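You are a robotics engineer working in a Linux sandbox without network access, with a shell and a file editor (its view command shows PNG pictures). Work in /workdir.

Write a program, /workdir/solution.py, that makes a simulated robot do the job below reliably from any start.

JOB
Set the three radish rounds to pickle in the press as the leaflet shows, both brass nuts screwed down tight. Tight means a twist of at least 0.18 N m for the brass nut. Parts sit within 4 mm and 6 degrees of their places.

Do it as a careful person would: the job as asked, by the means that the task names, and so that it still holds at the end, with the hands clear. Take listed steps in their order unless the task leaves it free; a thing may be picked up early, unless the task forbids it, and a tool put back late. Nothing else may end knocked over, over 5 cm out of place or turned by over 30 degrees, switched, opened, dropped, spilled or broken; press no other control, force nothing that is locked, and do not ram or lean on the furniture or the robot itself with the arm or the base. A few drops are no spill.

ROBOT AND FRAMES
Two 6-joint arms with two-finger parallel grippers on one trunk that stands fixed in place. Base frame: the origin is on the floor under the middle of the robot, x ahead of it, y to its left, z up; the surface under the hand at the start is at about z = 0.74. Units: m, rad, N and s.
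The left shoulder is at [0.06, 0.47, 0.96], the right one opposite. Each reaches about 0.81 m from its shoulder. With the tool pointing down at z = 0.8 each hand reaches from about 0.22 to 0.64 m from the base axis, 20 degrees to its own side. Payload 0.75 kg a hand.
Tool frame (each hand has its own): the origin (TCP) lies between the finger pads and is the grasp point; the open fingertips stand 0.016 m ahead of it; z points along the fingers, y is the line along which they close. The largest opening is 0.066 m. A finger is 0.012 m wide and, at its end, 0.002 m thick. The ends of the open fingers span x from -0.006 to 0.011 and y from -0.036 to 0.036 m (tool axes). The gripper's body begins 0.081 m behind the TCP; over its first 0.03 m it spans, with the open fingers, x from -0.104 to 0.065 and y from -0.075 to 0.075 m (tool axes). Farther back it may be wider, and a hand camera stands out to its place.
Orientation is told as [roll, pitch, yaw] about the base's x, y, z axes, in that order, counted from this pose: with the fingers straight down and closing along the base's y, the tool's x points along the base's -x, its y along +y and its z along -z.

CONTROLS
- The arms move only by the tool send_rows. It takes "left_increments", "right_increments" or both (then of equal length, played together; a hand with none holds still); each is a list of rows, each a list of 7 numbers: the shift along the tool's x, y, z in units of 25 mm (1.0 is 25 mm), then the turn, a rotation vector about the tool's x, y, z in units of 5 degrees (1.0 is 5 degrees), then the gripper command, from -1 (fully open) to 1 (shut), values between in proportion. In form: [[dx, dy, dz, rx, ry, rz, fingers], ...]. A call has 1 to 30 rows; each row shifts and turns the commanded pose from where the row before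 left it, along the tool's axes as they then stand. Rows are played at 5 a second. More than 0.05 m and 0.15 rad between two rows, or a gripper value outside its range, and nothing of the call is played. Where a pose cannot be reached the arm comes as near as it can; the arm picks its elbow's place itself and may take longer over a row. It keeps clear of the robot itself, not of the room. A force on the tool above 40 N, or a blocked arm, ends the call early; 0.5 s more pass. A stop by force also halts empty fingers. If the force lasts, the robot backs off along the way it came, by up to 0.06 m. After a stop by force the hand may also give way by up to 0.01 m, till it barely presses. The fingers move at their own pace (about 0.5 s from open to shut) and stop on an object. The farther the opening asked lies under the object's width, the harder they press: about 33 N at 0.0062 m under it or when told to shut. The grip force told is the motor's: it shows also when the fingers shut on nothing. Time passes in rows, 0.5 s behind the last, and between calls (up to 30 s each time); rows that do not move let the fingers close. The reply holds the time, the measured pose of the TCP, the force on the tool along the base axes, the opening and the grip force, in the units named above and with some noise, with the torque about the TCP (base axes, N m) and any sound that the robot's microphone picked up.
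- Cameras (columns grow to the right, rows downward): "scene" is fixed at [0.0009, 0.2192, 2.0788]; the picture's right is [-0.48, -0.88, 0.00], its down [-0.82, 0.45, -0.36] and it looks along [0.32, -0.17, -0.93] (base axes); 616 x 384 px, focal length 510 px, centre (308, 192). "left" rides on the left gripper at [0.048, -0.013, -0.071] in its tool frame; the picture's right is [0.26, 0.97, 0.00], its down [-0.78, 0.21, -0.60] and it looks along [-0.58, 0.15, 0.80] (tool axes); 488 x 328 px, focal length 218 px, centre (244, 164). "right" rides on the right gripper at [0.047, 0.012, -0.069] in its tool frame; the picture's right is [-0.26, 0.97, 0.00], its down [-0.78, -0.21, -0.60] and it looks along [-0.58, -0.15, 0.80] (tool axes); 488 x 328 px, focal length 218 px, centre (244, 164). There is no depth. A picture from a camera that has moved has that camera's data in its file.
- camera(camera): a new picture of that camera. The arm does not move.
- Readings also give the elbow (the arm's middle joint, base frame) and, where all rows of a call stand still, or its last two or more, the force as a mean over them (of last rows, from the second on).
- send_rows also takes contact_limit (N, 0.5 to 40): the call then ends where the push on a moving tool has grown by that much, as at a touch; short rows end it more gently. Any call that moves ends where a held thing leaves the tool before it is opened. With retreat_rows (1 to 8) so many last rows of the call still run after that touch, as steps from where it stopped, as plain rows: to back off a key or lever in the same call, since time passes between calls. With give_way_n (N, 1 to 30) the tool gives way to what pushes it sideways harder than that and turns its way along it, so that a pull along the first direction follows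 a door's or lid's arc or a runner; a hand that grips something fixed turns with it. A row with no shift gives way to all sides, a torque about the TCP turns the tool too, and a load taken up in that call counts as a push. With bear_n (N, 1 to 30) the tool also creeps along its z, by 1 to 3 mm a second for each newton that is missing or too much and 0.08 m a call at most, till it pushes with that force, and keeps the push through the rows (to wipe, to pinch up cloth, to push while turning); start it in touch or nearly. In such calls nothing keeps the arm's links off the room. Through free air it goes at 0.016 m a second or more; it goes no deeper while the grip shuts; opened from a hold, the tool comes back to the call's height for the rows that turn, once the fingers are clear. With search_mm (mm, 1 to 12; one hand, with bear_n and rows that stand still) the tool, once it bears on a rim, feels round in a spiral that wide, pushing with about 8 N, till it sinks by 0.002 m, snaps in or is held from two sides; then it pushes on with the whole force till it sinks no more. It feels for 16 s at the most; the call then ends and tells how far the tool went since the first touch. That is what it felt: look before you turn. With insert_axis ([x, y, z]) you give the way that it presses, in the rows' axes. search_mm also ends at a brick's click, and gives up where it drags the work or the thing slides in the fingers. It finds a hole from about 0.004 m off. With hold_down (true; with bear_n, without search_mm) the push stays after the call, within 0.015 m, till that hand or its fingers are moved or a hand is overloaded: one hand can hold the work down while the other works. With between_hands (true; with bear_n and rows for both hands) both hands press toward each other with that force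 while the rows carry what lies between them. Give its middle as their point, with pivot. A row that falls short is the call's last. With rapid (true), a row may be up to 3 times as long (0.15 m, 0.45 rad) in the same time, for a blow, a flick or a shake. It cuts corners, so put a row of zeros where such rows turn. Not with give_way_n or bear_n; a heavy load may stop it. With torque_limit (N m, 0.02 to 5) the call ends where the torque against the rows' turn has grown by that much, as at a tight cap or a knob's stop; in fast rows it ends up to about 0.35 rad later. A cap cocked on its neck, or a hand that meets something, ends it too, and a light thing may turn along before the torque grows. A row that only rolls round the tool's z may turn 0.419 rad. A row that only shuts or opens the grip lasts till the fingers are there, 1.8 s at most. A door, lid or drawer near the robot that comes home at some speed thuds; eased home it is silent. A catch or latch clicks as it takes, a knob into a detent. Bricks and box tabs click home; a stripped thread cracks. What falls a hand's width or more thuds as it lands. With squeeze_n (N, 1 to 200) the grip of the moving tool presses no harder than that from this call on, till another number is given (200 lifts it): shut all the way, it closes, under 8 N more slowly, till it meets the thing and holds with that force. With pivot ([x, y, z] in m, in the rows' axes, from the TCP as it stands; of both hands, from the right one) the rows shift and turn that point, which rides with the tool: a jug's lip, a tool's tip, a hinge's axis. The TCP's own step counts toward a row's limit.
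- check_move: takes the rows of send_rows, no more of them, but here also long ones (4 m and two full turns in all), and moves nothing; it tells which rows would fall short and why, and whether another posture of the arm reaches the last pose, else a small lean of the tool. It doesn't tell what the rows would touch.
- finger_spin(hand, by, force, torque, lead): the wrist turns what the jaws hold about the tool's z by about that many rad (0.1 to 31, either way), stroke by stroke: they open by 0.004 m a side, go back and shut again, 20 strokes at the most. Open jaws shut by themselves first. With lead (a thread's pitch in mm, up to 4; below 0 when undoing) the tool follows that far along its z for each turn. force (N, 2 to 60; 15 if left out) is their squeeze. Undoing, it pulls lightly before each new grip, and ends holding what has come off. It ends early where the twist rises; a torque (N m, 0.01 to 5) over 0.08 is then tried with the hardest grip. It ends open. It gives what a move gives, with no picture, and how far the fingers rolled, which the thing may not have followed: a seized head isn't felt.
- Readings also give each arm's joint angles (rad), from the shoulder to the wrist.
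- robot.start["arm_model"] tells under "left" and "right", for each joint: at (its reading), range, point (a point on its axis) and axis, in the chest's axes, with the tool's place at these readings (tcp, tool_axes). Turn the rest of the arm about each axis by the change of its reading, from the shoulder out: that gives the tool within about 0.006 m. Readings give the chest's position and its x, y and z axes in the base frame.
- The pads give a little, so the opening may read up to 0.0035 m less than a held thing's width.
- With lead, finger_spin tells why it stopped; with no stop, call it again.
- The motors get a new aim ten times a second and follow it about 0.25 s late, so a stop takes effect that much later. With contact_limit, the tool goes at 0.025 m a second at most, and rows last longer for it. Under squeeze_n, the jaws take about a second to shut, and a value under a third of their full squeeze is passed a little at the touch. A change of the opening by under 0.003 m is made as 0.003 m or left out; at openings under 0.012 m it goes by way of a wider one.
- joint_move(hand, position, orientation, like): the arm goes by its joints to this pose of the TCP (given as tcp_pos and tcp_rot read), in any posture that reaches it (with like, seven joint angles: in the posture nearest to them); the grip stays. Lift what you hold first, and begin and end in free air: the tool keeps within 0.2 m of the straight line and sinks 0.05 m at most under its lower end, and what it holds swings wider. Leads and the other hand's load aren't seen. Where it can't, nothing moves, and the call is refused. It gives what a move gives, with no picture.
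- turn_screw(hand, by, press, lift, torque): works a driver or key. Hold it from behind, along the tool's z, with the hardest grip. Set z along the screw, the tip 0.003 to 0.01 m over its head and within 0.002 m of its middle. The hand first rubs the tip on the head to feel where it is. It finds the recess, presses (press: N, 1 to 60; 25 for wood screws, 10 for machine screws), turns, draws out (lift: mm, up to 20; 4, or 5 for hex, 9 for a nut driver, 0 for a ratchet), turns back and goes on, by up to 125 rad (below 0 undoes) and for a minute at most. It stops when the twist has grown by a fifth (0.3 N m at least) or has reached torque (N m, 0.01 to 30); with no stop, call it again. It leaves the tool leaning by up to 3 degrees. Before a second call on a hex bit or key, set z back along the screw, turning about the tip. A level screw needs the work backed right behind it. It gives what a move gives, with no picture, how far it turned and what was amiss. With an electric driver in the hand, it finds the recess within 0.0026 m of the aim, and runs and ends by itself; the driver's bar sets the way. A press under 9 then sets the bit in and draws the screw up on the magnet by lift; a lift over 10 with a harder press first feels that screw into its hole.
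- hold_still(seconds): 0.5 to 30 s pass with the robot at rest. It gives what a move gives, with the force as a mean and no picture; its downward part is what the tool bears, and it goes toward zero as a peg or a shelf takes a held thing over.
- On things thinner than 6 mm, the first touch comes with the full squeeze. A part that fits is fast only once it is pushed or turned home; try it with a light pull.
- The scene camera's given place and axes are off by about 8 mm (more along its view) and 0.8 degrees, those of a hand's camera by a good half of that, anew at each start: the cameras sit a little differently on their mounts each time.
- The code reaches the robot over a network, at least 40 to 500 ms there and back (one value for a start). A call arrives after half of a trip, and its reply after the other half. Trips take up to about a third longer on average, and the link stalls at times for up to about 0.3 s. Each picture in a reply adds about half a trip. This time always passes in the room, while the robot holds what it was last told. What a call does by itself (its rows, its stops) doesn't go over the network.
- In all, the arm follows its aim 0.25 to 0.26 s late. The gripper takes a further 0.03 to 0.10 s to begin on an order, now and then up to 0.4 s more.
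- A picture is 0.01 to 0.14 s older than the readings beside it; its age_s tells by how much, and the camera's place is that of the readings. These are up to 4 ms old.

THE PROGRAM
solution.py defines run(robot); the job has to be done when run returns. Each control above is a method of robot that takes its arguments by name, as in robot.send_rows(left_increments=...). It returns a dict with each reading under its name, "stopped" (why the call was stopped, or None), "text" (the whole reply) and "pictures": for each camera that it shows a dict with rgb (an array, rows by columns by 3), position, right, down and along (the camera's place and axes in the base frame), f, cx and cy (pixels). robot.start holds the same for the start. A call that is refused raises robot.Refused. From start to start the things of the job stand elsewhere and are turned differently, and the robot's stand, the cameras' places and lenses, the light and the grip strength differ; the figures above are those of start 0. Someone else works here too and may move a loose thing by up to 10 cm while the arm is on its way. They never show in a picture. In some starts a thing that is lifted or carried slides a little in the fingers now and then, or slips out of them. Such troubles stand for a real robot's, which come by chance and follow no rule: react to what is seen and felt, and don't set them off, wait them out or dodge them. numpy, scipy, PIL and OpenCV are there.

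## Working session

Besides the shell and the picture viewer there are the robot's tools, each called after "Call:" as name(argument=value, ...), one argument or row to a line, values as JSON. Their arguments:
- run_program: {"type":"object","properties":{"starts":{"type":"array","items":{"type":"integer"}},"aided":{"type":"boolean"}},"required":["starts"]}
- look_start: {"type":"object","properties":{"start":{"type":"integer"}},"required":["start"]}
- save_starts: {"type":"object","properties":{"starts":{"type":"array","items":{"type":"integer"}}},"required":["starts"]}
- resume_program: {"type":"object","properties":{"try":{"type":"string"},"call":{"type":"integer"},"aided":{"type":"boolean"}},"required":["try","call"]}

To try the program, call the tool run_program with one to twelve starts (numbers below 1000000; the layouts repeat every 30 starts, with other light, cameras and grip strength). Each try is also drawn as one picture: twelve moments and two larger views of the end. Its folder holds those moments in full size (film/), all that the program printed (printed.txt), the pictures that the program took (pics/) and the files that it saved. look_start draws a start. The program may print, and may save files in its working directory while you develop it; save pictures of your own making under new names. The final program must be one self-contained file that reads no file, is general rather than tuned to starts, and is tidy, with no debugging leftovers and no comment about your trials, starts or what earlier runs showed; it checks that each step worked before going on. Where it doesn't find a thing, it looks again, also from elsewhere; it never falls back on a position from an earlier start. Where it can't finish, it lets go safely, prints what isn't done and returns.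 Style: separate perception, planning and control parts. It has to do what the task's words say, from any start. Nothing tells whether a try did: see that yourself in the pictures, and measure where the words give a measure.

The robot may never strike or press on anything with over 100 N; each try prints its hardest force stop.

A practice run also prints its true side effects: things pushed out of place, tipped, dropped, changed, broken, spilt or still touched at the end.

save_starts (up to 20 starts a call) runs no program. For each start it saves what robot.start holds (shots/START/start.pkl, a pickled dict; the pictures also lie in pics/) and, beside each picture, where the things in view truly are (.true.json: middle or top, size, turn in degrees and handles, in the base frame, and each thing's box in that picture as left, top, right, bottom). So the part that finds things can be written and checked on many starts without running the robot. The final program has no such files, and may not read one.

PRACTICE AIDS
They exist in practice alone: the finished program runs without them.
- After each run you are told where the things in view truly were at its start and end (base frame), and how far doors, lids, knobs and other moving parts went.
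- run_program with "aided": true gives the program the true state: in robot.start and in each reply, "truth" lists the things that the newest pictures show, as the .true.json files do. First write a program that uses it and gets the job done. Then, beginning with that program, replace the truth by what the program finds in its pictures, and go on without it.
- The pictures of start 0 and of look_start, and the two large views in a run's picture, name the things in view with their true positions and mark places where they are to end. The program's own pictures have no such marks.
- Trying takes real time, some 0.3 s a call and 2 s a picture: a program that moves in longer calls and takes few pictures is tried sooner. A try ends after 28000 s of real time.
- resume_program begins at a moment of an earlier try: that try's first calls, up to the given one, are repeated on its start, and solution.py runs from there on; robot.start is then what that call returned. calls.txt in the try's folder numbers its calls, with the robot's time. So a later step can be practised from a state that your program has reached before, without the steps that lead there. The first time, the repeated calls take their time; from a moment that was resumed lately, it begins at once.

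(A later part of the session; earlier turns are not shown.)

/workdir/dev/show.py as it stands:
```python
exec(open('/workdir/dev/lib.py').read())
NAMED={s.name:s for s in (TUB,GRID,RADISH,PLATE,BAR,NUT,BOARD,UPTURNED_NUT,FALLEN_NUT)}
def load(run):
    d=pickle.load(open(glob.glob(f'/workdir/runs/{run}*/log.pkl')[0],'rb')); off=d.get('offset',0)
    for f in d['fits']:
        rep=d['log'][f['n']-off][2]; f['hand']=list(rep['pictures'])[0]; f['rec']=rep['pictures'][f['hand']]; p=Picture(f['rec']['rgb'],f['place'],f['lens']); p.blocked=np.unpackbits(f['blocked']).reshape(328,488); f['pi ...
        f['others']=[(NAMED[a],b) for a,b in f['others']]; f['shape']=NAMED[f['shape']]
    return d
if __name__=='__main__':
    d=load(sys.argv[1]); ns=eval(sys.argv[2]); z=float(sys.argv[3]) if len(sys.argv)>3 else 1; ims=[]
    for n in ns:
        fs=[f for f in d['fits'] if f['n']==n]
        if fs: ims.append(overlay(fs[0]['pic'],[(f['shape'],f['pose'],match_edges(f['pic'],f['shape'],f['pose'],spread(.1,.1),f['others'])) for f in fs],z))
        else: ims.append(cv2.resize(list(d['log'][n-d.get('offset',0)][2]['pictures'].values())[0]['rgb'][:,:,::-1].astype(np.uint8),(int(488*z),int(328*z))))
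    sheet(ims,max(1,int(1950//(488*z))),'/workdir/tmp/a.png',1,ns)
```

View /workdir/tmp/a.png

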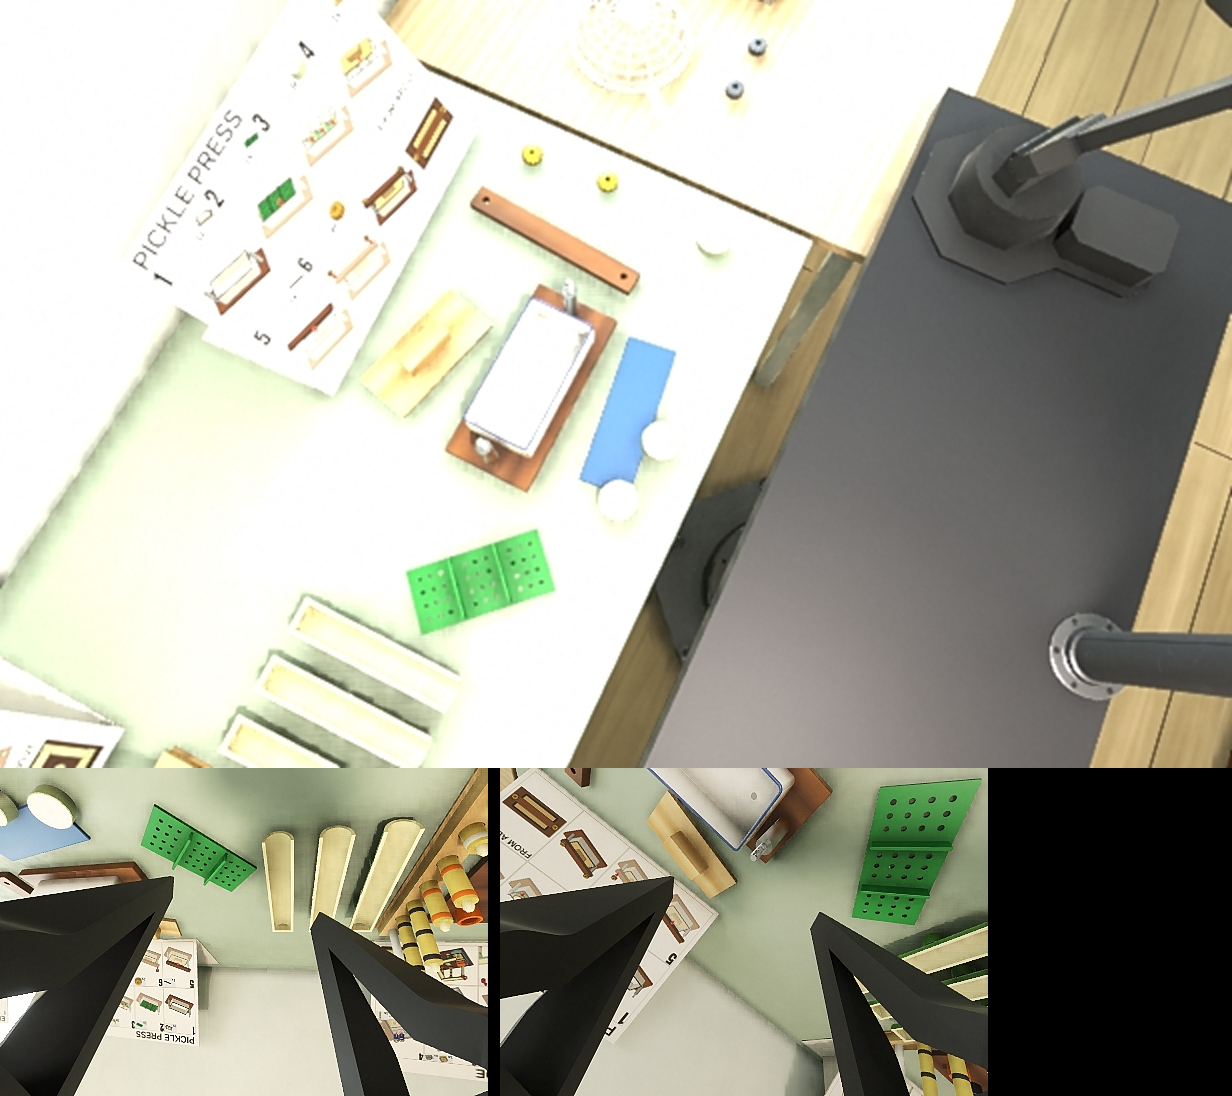

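```bash
cd /workdir && cat src/20_parts.py src/50_arm.py
```

```text
# ======================================================================================
# Models: the parts (sizes in mm, origin in the middle of the underside, x lengthwise)
# ======================================================================================

# Kinds of edge: of a block, of a drum, of a patch, of one that shows only from near, and a line.
CORNER, OUTLINE, MARK, FINE_MARK, RIDGE = range(5)

# A cue, reckoned from the logarithms of the colours, is high on the thing.
CUES = {
    "blue": lambda r, g, b: np.clip(b - (r + g) / 2, -0.3, 1.0),
    "brown": lambda r, g, b: np.clip(r - g, 0.0, 0.5),
    "green": lambda r, g, b: np.clip(g - (r + b) / 2, 0.1, 0.7),
    "bright green": lambda r, g, b: np.clip(1.14 * g - 0.36 * r - 0.43 * b, 1.5, 3.0),
    "tan": lambda r, g, b: np.clip(np.minimum(r - 0.3 * g - 0.7 * b, 0.85 - 1.5 * (r - g)), 0.03, 0.5),
    "gold": lambda r, g, b: np.clip(np.minimum(0.5 * r + 0.3 * g - 0.8 * b, 3 * g - 2 * r - b), 0.2, 1.0),
    "white": lambda r, g, b: np.clip(0.3 * r + 1.2 * b, 5.0, 9.0),
    "dark": lambda r, g, b: -0.4 * (r + g) - 0.2 * b,
    "mirror": lambda r, g, b: 0 * r,
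}
POST_X = 108.3
CUE_NAMES = list(CUES)
SLAB_AXES = np.array([[1, 0, 0], [0, 1, 0], [0, 0, 1], [1, 1, 0], [1, -1, 0]], float)
SLAB_AXES /= np.linalg.norm(SLAB_AXES, axis=1, keepdims=True)


def rectangle(length, width, spacing, margin=1.5):
    """Points round a rectangle, and their outward normals."""
    points, normals = [], []
    for (nx, ny), (reach, span) in zip(((1, 0), (0, 1), (-1, 0), (0, -1)),
                                       itertools.cycle(((length, width), (width, length)))):
        run = max(span / 2 - margin, 0)
        for along in np.linspace(-run, run, 1 + round(2 * run / spacing)):
            points.append((nx * reach / 2 - ny * along, ny * reach / 2 + nx * along, 0))
            normals.append((nx, ny, 0))
    return np.array(points, float), np.array(normals, float)


def circle(diameter, count):
    normals = np.array([heading(2 * math.pi * k / count) for k in range(count)])
    return normals * diameter / 2, normals


class Shape:
    """Upright blocks and drums, with the edges by which a camera can place them."""

    def __init__(self, name, symmetry):
        self.name = name
        self.symmetry = symmetry  # turn about z that leaves it the same; 0 if it is round
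        self.centres, self.slabs, self.footprints, self._edges = [], [], [], []

    def line(self, points, tangents, face, other, cue, kind, solid=-1):
        tags = np.tile([CUE_NAMES.index(cue), kind, solid], (len(points), 1))
        columns = np.broadcast_arrays(points * MM, tangents, face, other)
        self._edges.append(np.hstack([*columns, tags]))

    def _solid(self, at, height, slabs, corners, walls, ring, cue, kind):
        at, index = np.array(at, float), len(self.centres)
        self.centres.append((at + UP * height / 2) * MM)
        self.slabs.append(np.array(slabs) * MM)
        self.footprints.append(np.vstack([corners + at, corners + at + UP * height]) * MM)
        if cue is None:
            return
        points, normals = ring
        for level, face in ((0, -UP), (height, UP)):
            self.line(points + at + UP * level, np.cross(UP, normals), face, normals, cue, kind, index)
        rise = np.arange(2.5, height - 2, 3.5)[:, None] * UP
        for k, corner in enumerate(corners):
            self.line(corner + at + rise, UP, walls[k], walls[(k + 1) % len(walls)], cue, kind, index)

    def block(self, at, length, width, height, cue=None, spacing=4):
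        corners = np.array([[1, 1, 0], [-1, 1, 0], [-1, -1, 0], [1, -1, 0]]) * [length, width, 0]
        slabs = length / 2, width / 2, height / 2, length + width, length + width
        self._solid(at, height, slabs, corners / 2, circle(1, 4)[1],
                    rectangle(length, width, spacing), cue, CORNER)

    def drum(self, at, diameter, height, cue=None):
        ring = circle(diameter, 36)
        corners = ring[0] @ rot_z(math.pi / 36).T
        slabs = np.array([diameter, diameter, height, diameter, diameter]) / 2
        self._solid(at, height, slabs, corners, ring[1], ring, cue, OUTLINE)

    def patch(self, at, ring, cue, kind=MARK):
        """The border of a level patch on the first solid; the cue falls along the ring's normals."""
        self.line(ring[0] + at, np.cross(UP, ring[1]), UP, ring[1], cue, kind, 0)

    def top_at(self, point):
        """Height of the highest broad face over a point; 0 beside the shape."""
        within = (np.abs(point - self.centres) < self.slabs[:, :3])[:, :2].all(1)
        within &= self.slabs[:, :2].min(1) > 0.008
        return max((self.centres[:, 2] + self.slabs[:, 2])[within], default=0.0)

    def finish(self, T=np.eye(4)):
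        """Complete the shape, with all that was added laid into the pose T."""
        table = np.vstack(self._edges)
        self.point = apply(T, table[:, :3])
        self.tangent, self.face, self.other = (table[:, k:k + 3] @ T[:3, :3].T for k in (3, 6, 9))
        self.cue, self.kind, self.solid = table[:, 12:].astype(int).T
        self.centres, self.slabs = apply(T, np.reshape(self.centres, (-1, 3))), np.array(self.slabs)
        self.axes, self.footprints = SLAB_AXES @ T[:3, :3].T, [apply(T, part) for part in self.footprints]
        self.corners = np.vstack(self.footprints) if self.footprints else self.point
        self.size = np.r_[np.ptp(self.corners[:, :2], axis=0), self.corners[:, 2].max()]
        return self


def tub_shape():
    shape = Shape("tub", math.pi)
    shape.block((0, 0, 0), 250, 116, 14, "brown", spacing=5)
    shape.block((0, 0, 14), 171, 82, 8)
    for side in (-1, 1):
        shape.block((0, side * 43, 14), 178, 3.5, 52)
        shape.block((side * 87.3, 0, 14), 3.5, 89, 52)
        for bottom, top, diameter in ((14, 87, 18), (87, 117.3, 7)):
            shape.drum((side * POST_X, 0, bottom), diameter, top - bottom)
        shape.patch((side * POST_X, 0, 87), circle(18, 20), "mirror")
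        shape.patch((side * POST_X, 0, 117.3), circle(6.1, 10), "mirror", FINE_MARK)
    points, normals = rectangle(174.2, 85.5, 4, margin=7)
    shape.line(points + UP * 65.2, np.cross(UP, normals), UP, normals, "blue", RIDGE)
    return shape.finish()


def grid_shape():
    shape = Shape("grid", math.pi)
    shape.block((0, 0, 0), 166, 78, 5, "green", spacing=3)
    for side in (-1, 1):
        shape.block((side * 28, 0, 5), 4, 72, 18, "green", spacing=3)
    points, normals = circle(5, 4)
    for bay, x, y in itertools.product((-56, 0, 56), (-13, 0, 13), (-24, -8, 8, 24)):
        shape.patch((bay + x, y, 5), (points, -normals), "bright green", FINE_MARK)
    return shape.finish()


def radish_shape():
    shape = Shape("radish round", 0)
    shape.drum((0, 0, 0.5), 46, 20.5, "mirror")
    shape.patch((0, 0, 22), circle(44.4, 48), "white")
    return shape.finish()


def plate_shape():
    shape = Shape("plate", math.pi)
    shape.block((0, 0, 0), 164, 76, 10, "tan", spacing=3)
    shape.block((0, 0, 10), 70, 26, 30, "tan", spacing=3)
    return shape.finish()


def bar_shape():
    shape = Shape("bar", math.pi)
    shape.block((0, 0, 0), 250, 32, 16, "brown", spacing=3)
    for side in (-1, 1):
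        shape.patch((side * POST_X, 0, 16), circle(9.5, 16), "mirror")
    return shape.finish()


def nut_shape():
    shape = Shape("nut", 0)
    shape.drum((0, 0, 2.3), 27.7, 13.2, "gold")
    shape.patch((0, 0, 16.3), circle(8.9, 20), "dark")
    return shape.finish()


def toppled_nut_shape(name, symmetry, T):
    """A nut whose foot, a narrow boss under a flange, points along the z axis of T."""
    shape = Shape(name, symmetry)
    shape.drum((0, 0, 3), 27.5, 10.3, "gold")
    shape.drum((0, 0, 13.3), 17, 4.7, "gold")
    for z, diameter, count, cue in ((13.5, 27, 36, "mirror"), (18, 17, 28, "mirror"), (18, 10.2, 20, "dark")):
        shape.patch((0, 0, z), circle(diameter, count), cue, FINE_MARK)
    return shape.finish(T)


def post_shape():
    shape = Shape("post", 0)
    shape.drum((0, 0, 14), 18, 73, "mirror")
    return shape.finish()


def board_shape():
    shape = Shape("cutting board", math.pi)
    shape.block((0, 0, 0), 200, 66, 6, "blue")
    return shape.finish()


TUB, GRID, RADISH, PLATE = tub_shape(), grid_shape(), radish_shape(), plate_shape()
BAR, NUT, POST, BOARD = bar_shape(), nut_shape(), post_shape(), board_shape()
UPTURNED_NUT = toppled_nut_shape("upturned nut", 0, np.eye(4))
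FALLEN_NUT = toppled_nut_shape("fallen nut", 2 * math.pi, pose((-0.008, 0, 0.0138), rot_y(math.pi / 2)))
BROAD = (GRID, PLATE)
POST_PLACES = [pose((side * POST_X * MM, 0, 0)) for side in (-1, 1)]


# ======================================================================================
# Control: a soft arm with friction in its joints
# ======================================================================================

Contact = namedtuple("Contact", "tool moment")


class Arm:
    """Moves one tool to true poses, making up for joint offsets, sag and friction."""

    FRICTION = 2.6  # the upward force that the joints' friction feigns on the way down, at the most

    def __init__(self, robot, hand):
        self.robot, self.hand, self.model = robot, hand, ArmModel(hand)
        self.trim = np.zeros(6)  # what the joints have lately lacked in free air
        self.fingers, self.shot = -1.0, None
        self.load = self.hold = None  # the thing in the fingers, and its pose along the tool's axes
        self._read(robot.start)
        self.command = read_pose(robot.start, hand)

    def _call(self, control, **arguments):
        try:
            self._read(control(**arguments))
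        except self.robot.Refused as refusal:
            self._anchor()
            raise Setback(f"the {self.hand} arm refused a move ({refusal})") from None

    def _read(self, reply):
        self.reply = reply
        self.joints = joints_for(self.hand, read_pose(reply, self.hand))
        self.opening = reply[self.hand + "_opening"]
        self.borne, self.moment = reply[self.hand + "_ft_force"][2], np.array(reply[self.hand + "_moment"])

    @property
    def true_joints(self):
        return self.joints + self.model.offsets

    @property
    def tool(self):
        return self.model.tool(self.joints)

    def _anchor(self):
        """After a stop the robot holds the arm where it stands, and goes on from there."""
        self.command = self._aim(self.true_joints, 0)

    def _aim(self, wanted, way):
        """The command that brings the joints to these true angles, as they move this way."""
        reach = np.linalg.norm((wrist_of(forward(self.hand, wanted)) - SHOULDER[self.hand])[:2])
        sag = np.array([0, 42 * reach, 8, 0, 0, 0]) * 1e-3
        friction = np.array([4, 23 * reach, 5.5, 1, 1, 3.5]) * 1e-3
        aim = wanted - self.model.offsets - sag + way * friction + self.trim
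        aim[2] = max(aim[2], 0.3)
        return forward(self.hand, aim)

    def _play(self, commands, **options):
        rows = []
        for target in commands:
            step = difference(self.command, target)
            count = max(1, math.ceil(np.linalg.norm(step[:3]) / 0.048),
                        math.ceil(np.linalg.norm(step[3:]) / 0.145))
            start = self.command
            for k in range(1, count + 1):
                waypoint = blend(start, target, k / count)
                step = difference(self.command, waypoint)
                rows.append([*map(float, step[:3] / 0.025), *map(float, np.degrees(step[3:]) / 5),
                             self.fingers])
                self.command = waypoint
        for first in range(0, len(rows), 30):
            self._call(self.robot.send_rows, **{self.hand + "_increments": rows[first:first + 30]}, **options)
            if self.reply["stopped"] or "out of reach" in self.reply["text"]:
                self._anchor()
                raise Setback(f"the {self.hand} arm stopped short ({self.reply['stopped']})")

    def press(self, path, start=None):
        """Aim through true joint angles, whatever holds the arm back; tells which way each went."""
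        previous, way, commands = self.true_joints if start is None else start, np.zeros(6), []
        for wanted in path:
            change = np.where(np.abs(wanted - previous) > 1.5e-3, wanted - previous, 0.0)
            way, previous = np.where(change != 0, np.sign(change), way), previous + change
            commands.append(self._aim(wanted, way))
        self._play(commands)
        return way

    def _learn(self, wanted, way):
        lack = np.clip(wanted - self.true_joints, -0.015, 0.015)
        self.trim = np.clip(self.trim + np.where(way == 0, 0.2, 0.35) * lack, -0.02, 0.02)

    def follow(self, path):
        """Go through true joint angles in free air, and learn from what the joints lack at the end."""
        self._learn(path[-1], self.press(path))

    def move(self, goal, pace=0.015):
        self.follow(straight_path(self.hand, self.tool, goal, pace))

    def push(self, goal, pace=0.015, start=None):
        self.press(straight_path(self.hand, self.tool if start is None else start, goal, pace))

    def _big_joints(self, goal):
        """Joint angles for a goal nearby; the shoulder is not turned by less than it sticks."""
        wanted = joints_for(self.hand, goal)
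        if abs(wanted[0] - self.true_joints[0]) < 0.0035:
            wanted[0] = self.true_joints[0]
        return wanted

    def _pointing(self, joints, goal):
        """The same big joints, with the wrist bent so that the tool is plumb with the goal."""
        wrist = wrist_of(forward(self.hand, joints))
        across = (goal[:2, 3] - wrist[:2]) / HAND_LENGTH
        axis = np.r_[across, -math.sqrt(1 - across @ across)]
        R = rot_exp(np.cross(goal[:3, 2], axis)) @ goal[:3, :3]
        return joints_for(self.hand, pose(wrist + HAND_LENGTH * axis, R))

    def nudge(self, goal):
        """A short step. The big joints stick, so the smaller ones do their last millimetres."""
        now, wanted = self.true_joints, self._big_joints(goal)
        kept = np.r_[wanted[0], now[1:]]
        lever = (wrist_of(forward(self.hand, kept + 1e-4 * np.eye(6)[2]))
                 - wrist_of(forward(self.hand, kept))) / 1e-4
        gap = wrist_of(goal) - wrist_of(forward(self.hand, kept))
        bend = gap[2] / lever[2] if abs(gap[2]) > 0.0015 else 0.0
        if np.linalg.norm(gap - bend * lever) < 0.0025 and abs(gap[2]) < 0.007:
            wanted[1:3] = now[1:3] + [0, bend]
        wanted = self._pointing(wanted, goal)
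        self.follow([now + 0.7 * (wanted - now), wanted])

    def miss(self, goal):
        """How far the tool is off sideways, in height and in its turn about the vertical."""
        gap = self.tool[:3, 3] - goal[:3, 3]
        return np.linalg.norm(gap[:2]), gap[2], rot_log(self.tool[:3, :3] @ goal[:3, :3].T)[2]

    def settle(self, goal, within, height=0.003, turn=0.012, rounds=6):
        for _ in range(rounds):
            aside, above, twist = self.miss(goal)
            if aside < within and abs(above) < height and abs(twist) < turn:
                break
            self.nudge(goal)

    def descend(self, goal, stride=0.008, tipping=np.inf, gently=True):
        """Down till something bears or tips the tool, and no farther than goal; tells of a contact."""
        level, last = self.tool[2, 3], self.true_joints
        while level > goal[2, 3] + 0.001:
            step, before = min(stride, level - goal[2, 3]), self.tool[2, 3]
            level -= step
            wanted = self._pointing(self._big_joints(raised(goal, level - goal[2, 3])), goal)
            way = self.press([last + share * (wanted - last) for share in (0.45, 0.85, 1.0)], last)
            last, stalled = wanted, before - self.tool[2, 3] < 0.65 * step
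            if (self.borne > self.FRICTION * (1.3 if stalled and gently else 2.6)
                    or self.tool[2, 3] - level > 0.012 or np.linalg.norm(self.moment[:2]) > tipping):
                contact = Contact(self.tool, self.moment)
                self.relax()
                return contact
            if self.borne < self.FRICTION or not stalled:
                self._learn(wanted, way)
        return None

    def land(self, goal, stride, beyond=0.012, gently=True):
        """Down onto whatever lies at about the goal; tells how high over the goal that is."""
        contact = self.descend(raised(goal, -beyond), stride, gently=gently)
        return (contact.tool if contact else self.tool)[2, 3] - goal[2, 3]

    def relax(self):
        """Take the command back to where the tool is, so that it no longer pushes."""
        rest = self._aim(self.true_joints, 0)
        self._play([blend(self.command, rest, share) for share in (0.5, 1.0)])

    def jump(self, goal):
        """Go by the robot's own joint move, which also sets the command anew."""
        aim = joints_for(self.hand, goal) - self.model.offsets
        command = forward(self.hand, aim)
        angles = Rotation.from_matrix(command[:3, :3] @ POINTING_DOWN).as_euler("xyz")
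        self._call(self.robot.joint_move, hand=self.hand, position=command[:3, 3].tolist(),
                   orientation=angles.tolist(), like=np.insert(aim, 2, 0.0).tolist())
        self.command, self.trim = command, np.zeros(6)

    def roll(self, angle, pace=0.4, **options):
        """Turn the hand clockwise about its own axis; tells whether it was stopped."""
        count, before = math.ceil(abs(angle) / pace), self.rolled
        rows = [[0.0] * 5 + [math.degrees(angle / count) / 5, self.fingers]] * count
        self._call(self.robot.send_rows, **{self.hand + "_increments": rows}, **options)
        stopped = bool(self.reply["stopped"])
        self.command = self.command @ turn_pose(self.rolled - before if stopped else angle)
        return stopped

    @property
    def rolled(self):
        """How far the hand stands clockwise of the middle of its range."""
        return SIDE[self.hand] * self.joints[5]

    def set_fingers(self, opening, **options):
        fingers = float(np.clip(1 - 2 * opening / FULL_OPENING, -1, 1))
        if fingers != self.fingers:
            self.fingers = fingers
            self._play([self.command], **options)

    def shoot(self):
        record = self.robot.camera(camera=self.hand)["pictures"][self.hand]
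        joints = joints_for(self.hand, told_place(record) @ inverse(CAMERA_MOUNT[self.hand]))
        self.shot = Shot(self.hand, record["rgb"], told_lens(record), joints, self.opening)
        return self.shot

    def blank_picture(self):
        """The camera's lens and what the fingers now cover, for planning a view."""
        return self.model.picture(self.shot._replace(opening=self.opening))
```

```bash
cd /workdir && sed -i "s/^    for f in d\['fits'\]:/    d['fits']=[f for f in d['fits'] if 'pictures' in d['log'][f['n']-off][2]]\n    for f in d['fits']:/" dev/show.py && python dev/show.py 046_start20 "[380,388,391,404,412,420]" 1.3 && echo ok
```

```text
ok
```

View /workdir/tmp/a.png

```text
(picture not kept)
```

```bash
cd /workdir && for f in runs/0{39,41,45,46}*/dev.txt; do echo $f; awk '/CARRY bar.*the bar on/{p=1} /CARRY nut|END/{p=0} p&&/holes|CARRY|SETBACK/' $f | cut -c1-150; done
```

```text
runs/039_start10/dev.txt
[731 1065s] CARRY bar right lean 0 merit 4.2 [ 451.9 -288.1] -> the bar on the posts
[758 1103s]    holes [-10.6  -6.3] [array([-108.5,   -0.4]), array([108.1,  -0.6])]
[761 1106s]    holes [-14.1 -13.8] [array([-108.3,    0.5]), array([108.3,   0.2])]
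runs/039_start11/dev.txt
[353 646s] CARRY bar right lean 0 merit 3.7 [ 608.9 -293. ] -> the bar on the posts
[379 690s]    holes [-12.   -7.3] [array([-108.1,   -0. ]), array([108.4,  -0.1])]
[382 694s]    holes [-11.2 -12.5] [array([-108.1,   -0.4]), array([108.5,  -0.1])]
runs/039_start7/dev.txt
[343 591s] CARRY bar right lean 0 merit 4.2 [ 331.1 -128.5] -> the bar on the posts
[368 633s]    holes [-15.7 -11.6] [array([-108.8,    0.8]), array([107.7,   0.4])]
[370 635s]    holes [-13.2 -13.7] [array([-109.3,    0.5]), array([107.3,   0.5])]
runs/039_start9/dev.txt
[366 646s] CARRY bar left lean 0 merit 4.2 [301.7  52.8] -> the bar on the posts
[391 686s]    holes [-12.4  -8.3] [array([108.9,  -0.9]), array([-107.7,   -1.1])]
[394 688s]    holes [-13.4 -13.2] [array([107.7,   0.6]), array([-108.9,    0.4])]
runs/041_start12/dev.txt
[346 717s] CARRY bar right lean 0 merit 4.3 [ 510.6 -210.4] -> the bar on the posts
[372 768s]    holes [-13.1  -8.9] [array([-108.2,   -0. ]), array([108.3,  -0.1])]
[374 770s]    holes [-14.3 -14.8] [array([-109.8,    0.5]), array([106.8,   0.4])]
runs/041_start13/dev.txt
[396 706s] CARRY bar right lean 0 merit 4.2 [ 498.8 -266.4] -> the bar on the posts
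[423 752s]    holes [-12.   -7.3] [array([-108.7,   -0.2]), array([107.8,  -0.3])]
[426 754s]    holes [-13.4 -13.4] [array([-107.7,   -0.3]), array([108.9,  -0.2])]
runs/041_start14/dev.txt
[347 671s] CARRY bar right lean 0 merit 4.2 [ 486.9 -149.4] -> the bar on the posts
[372 717s]    holes [-15.6  -9.4] [array([-108.5,    0.8]), array([108. ,   0.8])]
[374 720s]    holes [-11.4 -11. ] [array([-108.1,    0. ]), array([108.5,  -0.3])]
runs/041_start29/dev.txt
runs/045_start15/dev.txt
[368 602s] CARRY bar right lean 0 merit 3.7 [ 606.  -112.2] -> the bar on the posts
[395 642s]    holes [-11.6  -7.9] [array([-108.8,   -0.6]), array([107.7,  -0.1])]
[398 644s]    holes [-13.1 -12.9] [array([-108. ,   -0.2]), array([108.6,   0.5])]
runs/045_start16/dev.txt
[386 620s] CARRY bar right lean 0 merit 4.2 [ 513.4 -167.5] -> the bar on the posts
[413 659s]    holes [-13.6  -8.9] [array([-108.8,    0.7]), array([107.8,   0.8])]
[415 661s]    holes [-12.8 -12.1] [array([-107.5,   -0.7]), array([109.1,  -0.2])]
runs/045_start17/dev.txt
[441 802s] CARRY bar right lean 0 merit 4.2 [ 493.5 -221.4] -> the bar on the posts
[471 851s]    holes [-11.6  -1. ] [array([-108.2,   -0.7]), array([108.1,   0.2])]
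[474 854s]    holes [-14.5  -1.4] [array([-109. ,    0.3]), array([107.2,   1.6])]
[478 859s]    holes [-10.6  -2.4] [array([-105. ,   -0.5]), array([111.4,   0.3])]
[483 865s]    holes [-10.2  -9.3] [array([-106.5,   -0.2]), array([110. ,   2.3])]
runs/045_start29/dev.txt
[401 713s] CARRY bar right lean 25 merit 4.1 [ 568.3 -211. ] -> the bar on the posts
[426 756s]    holes [-14.3 -10.1] [array([-109. ,   -0.1]), array([107.5,  -0.2])]
[428 758s]    holes [-13.2 -12. ] [array([-108. ,    0.2]), array([108.6,   0.7])]
runs/046_start18/dev.txt
[338 581s] CARRY bar right lean 0 merit 4.3 [ 551.6 -217.2] -> the bar on the posts
[361 614s]    holes [-13.1  -7.5] [array([-108.2,    0.2]), array([108.3,   0.1])]
[363 616s]    holes [-13.2 -15.7] [array([-109.4,    0.4]), array([107.2,   0.9])]
runs/046_start19/dev.txt
[396 739s] CARRY bar right lean 0 merit 3.7 [ 526.7 -203.8] -> the bar on the posts
[409 765s] SETBACK the right arm stopped short (stopped in row 4 (right hand): the held thing left the tool; the commanded pose is now the measured on
[418 780s] CARRY bar right lean 8 merit 3.7 [ 530.2 -202.8] -> the bar on the posts
[444 819s]    holes [-10.5  -0.2] [array([-106.8,   -0.6]), array([109.5,  -1.7])]
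[447 822s]    holes [-11.3  -0.1] [array([-108.6,   -0.3]), array([107.7,  -1.2])]
[451 826s]    holes [-13.2  -1.2] [array([-108.6,   -0.1]), array([107.7,   0.4])]
[456 831s]    holes [-12.8 -14.5] [array([-109.2,    0.4]), array([107.4,   2.2])]
runs/046_start20/dev.txt
[358 582s] CARRY bar right lean 0 merit 4.2 [ 443.8 -233.8] -> the bar on the posts
[388 623s]    holes [-10.5  -1.3] [array([-108. ,   -1.1]), array([108.4,  -1.1])]
[391 626s]    holes [-12.2  -1. ] [array([-108.1,    0.2]), array([108.2,   0.7])]
[395 629s]    holes [-12.4  -1. ] [array([-108.1,   -0. ]), array([108.2,  -0.4])]
[399 633s]    holes [-11.3  -1.7] [array([-108.3,    0.4]), array([108. ,   1.1])]
[404 638s]    holes [-14.9   2.6] [array([-106.3,    0.3]), array([109.6,  -1.7])]
[408 642s]    holes [-12.6  -1.9] [array([-108.7,    0.2]), array([107.6,   4.2])]
[412 646s]    holes [-14.9   1.3] [array([-109.8,    0.2]), array([106.2,  -2.5])]
[420 655s]    holes [-27.  -17.1] [array([-116.7,   13.3]), array([99.4,  4.4])]
[421 657s] SETBACK the right arm stopped short (None)
[438 702s] SETBACK the bar is not where it was
[446 728s] SETBACK the bar is not where it was
[454 746s] SETBACK the bar is not where it was
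[487 812s] CARRY bar right lean 40 merit 0.8 [440.4   5.2] -> the bar on the posts
[508 854s] SETBACK the fingers did not close on the part
[515 867s] CARRY bar right lean 8 merit 3.1 [424.1   1.4] -> [540. -55.]
[518 878s] SETBACK the bar is not where it was
    def recover(self,why): P('SETBACK',why); robot.setbacks=getattr(robot,'_r') and robot.__dict__.get('setbacks',0)+1; assert robot.setbacks<=MAX_SET
runs/046_start21/dev.txt
[443 697s] CARRY bar right lean 0 merit 4.3 [ 613.1 -265.7] -> the bar on the posts
[467 729s]    holes [-12.2  -6.7] [array([-107.5,   -0.6]), array([109.1,  -0.1])]
[470 731s]    holes [-10.2 -14.2] [array([-110. ,   -0.1]), array([106.6,   1.7])]
```

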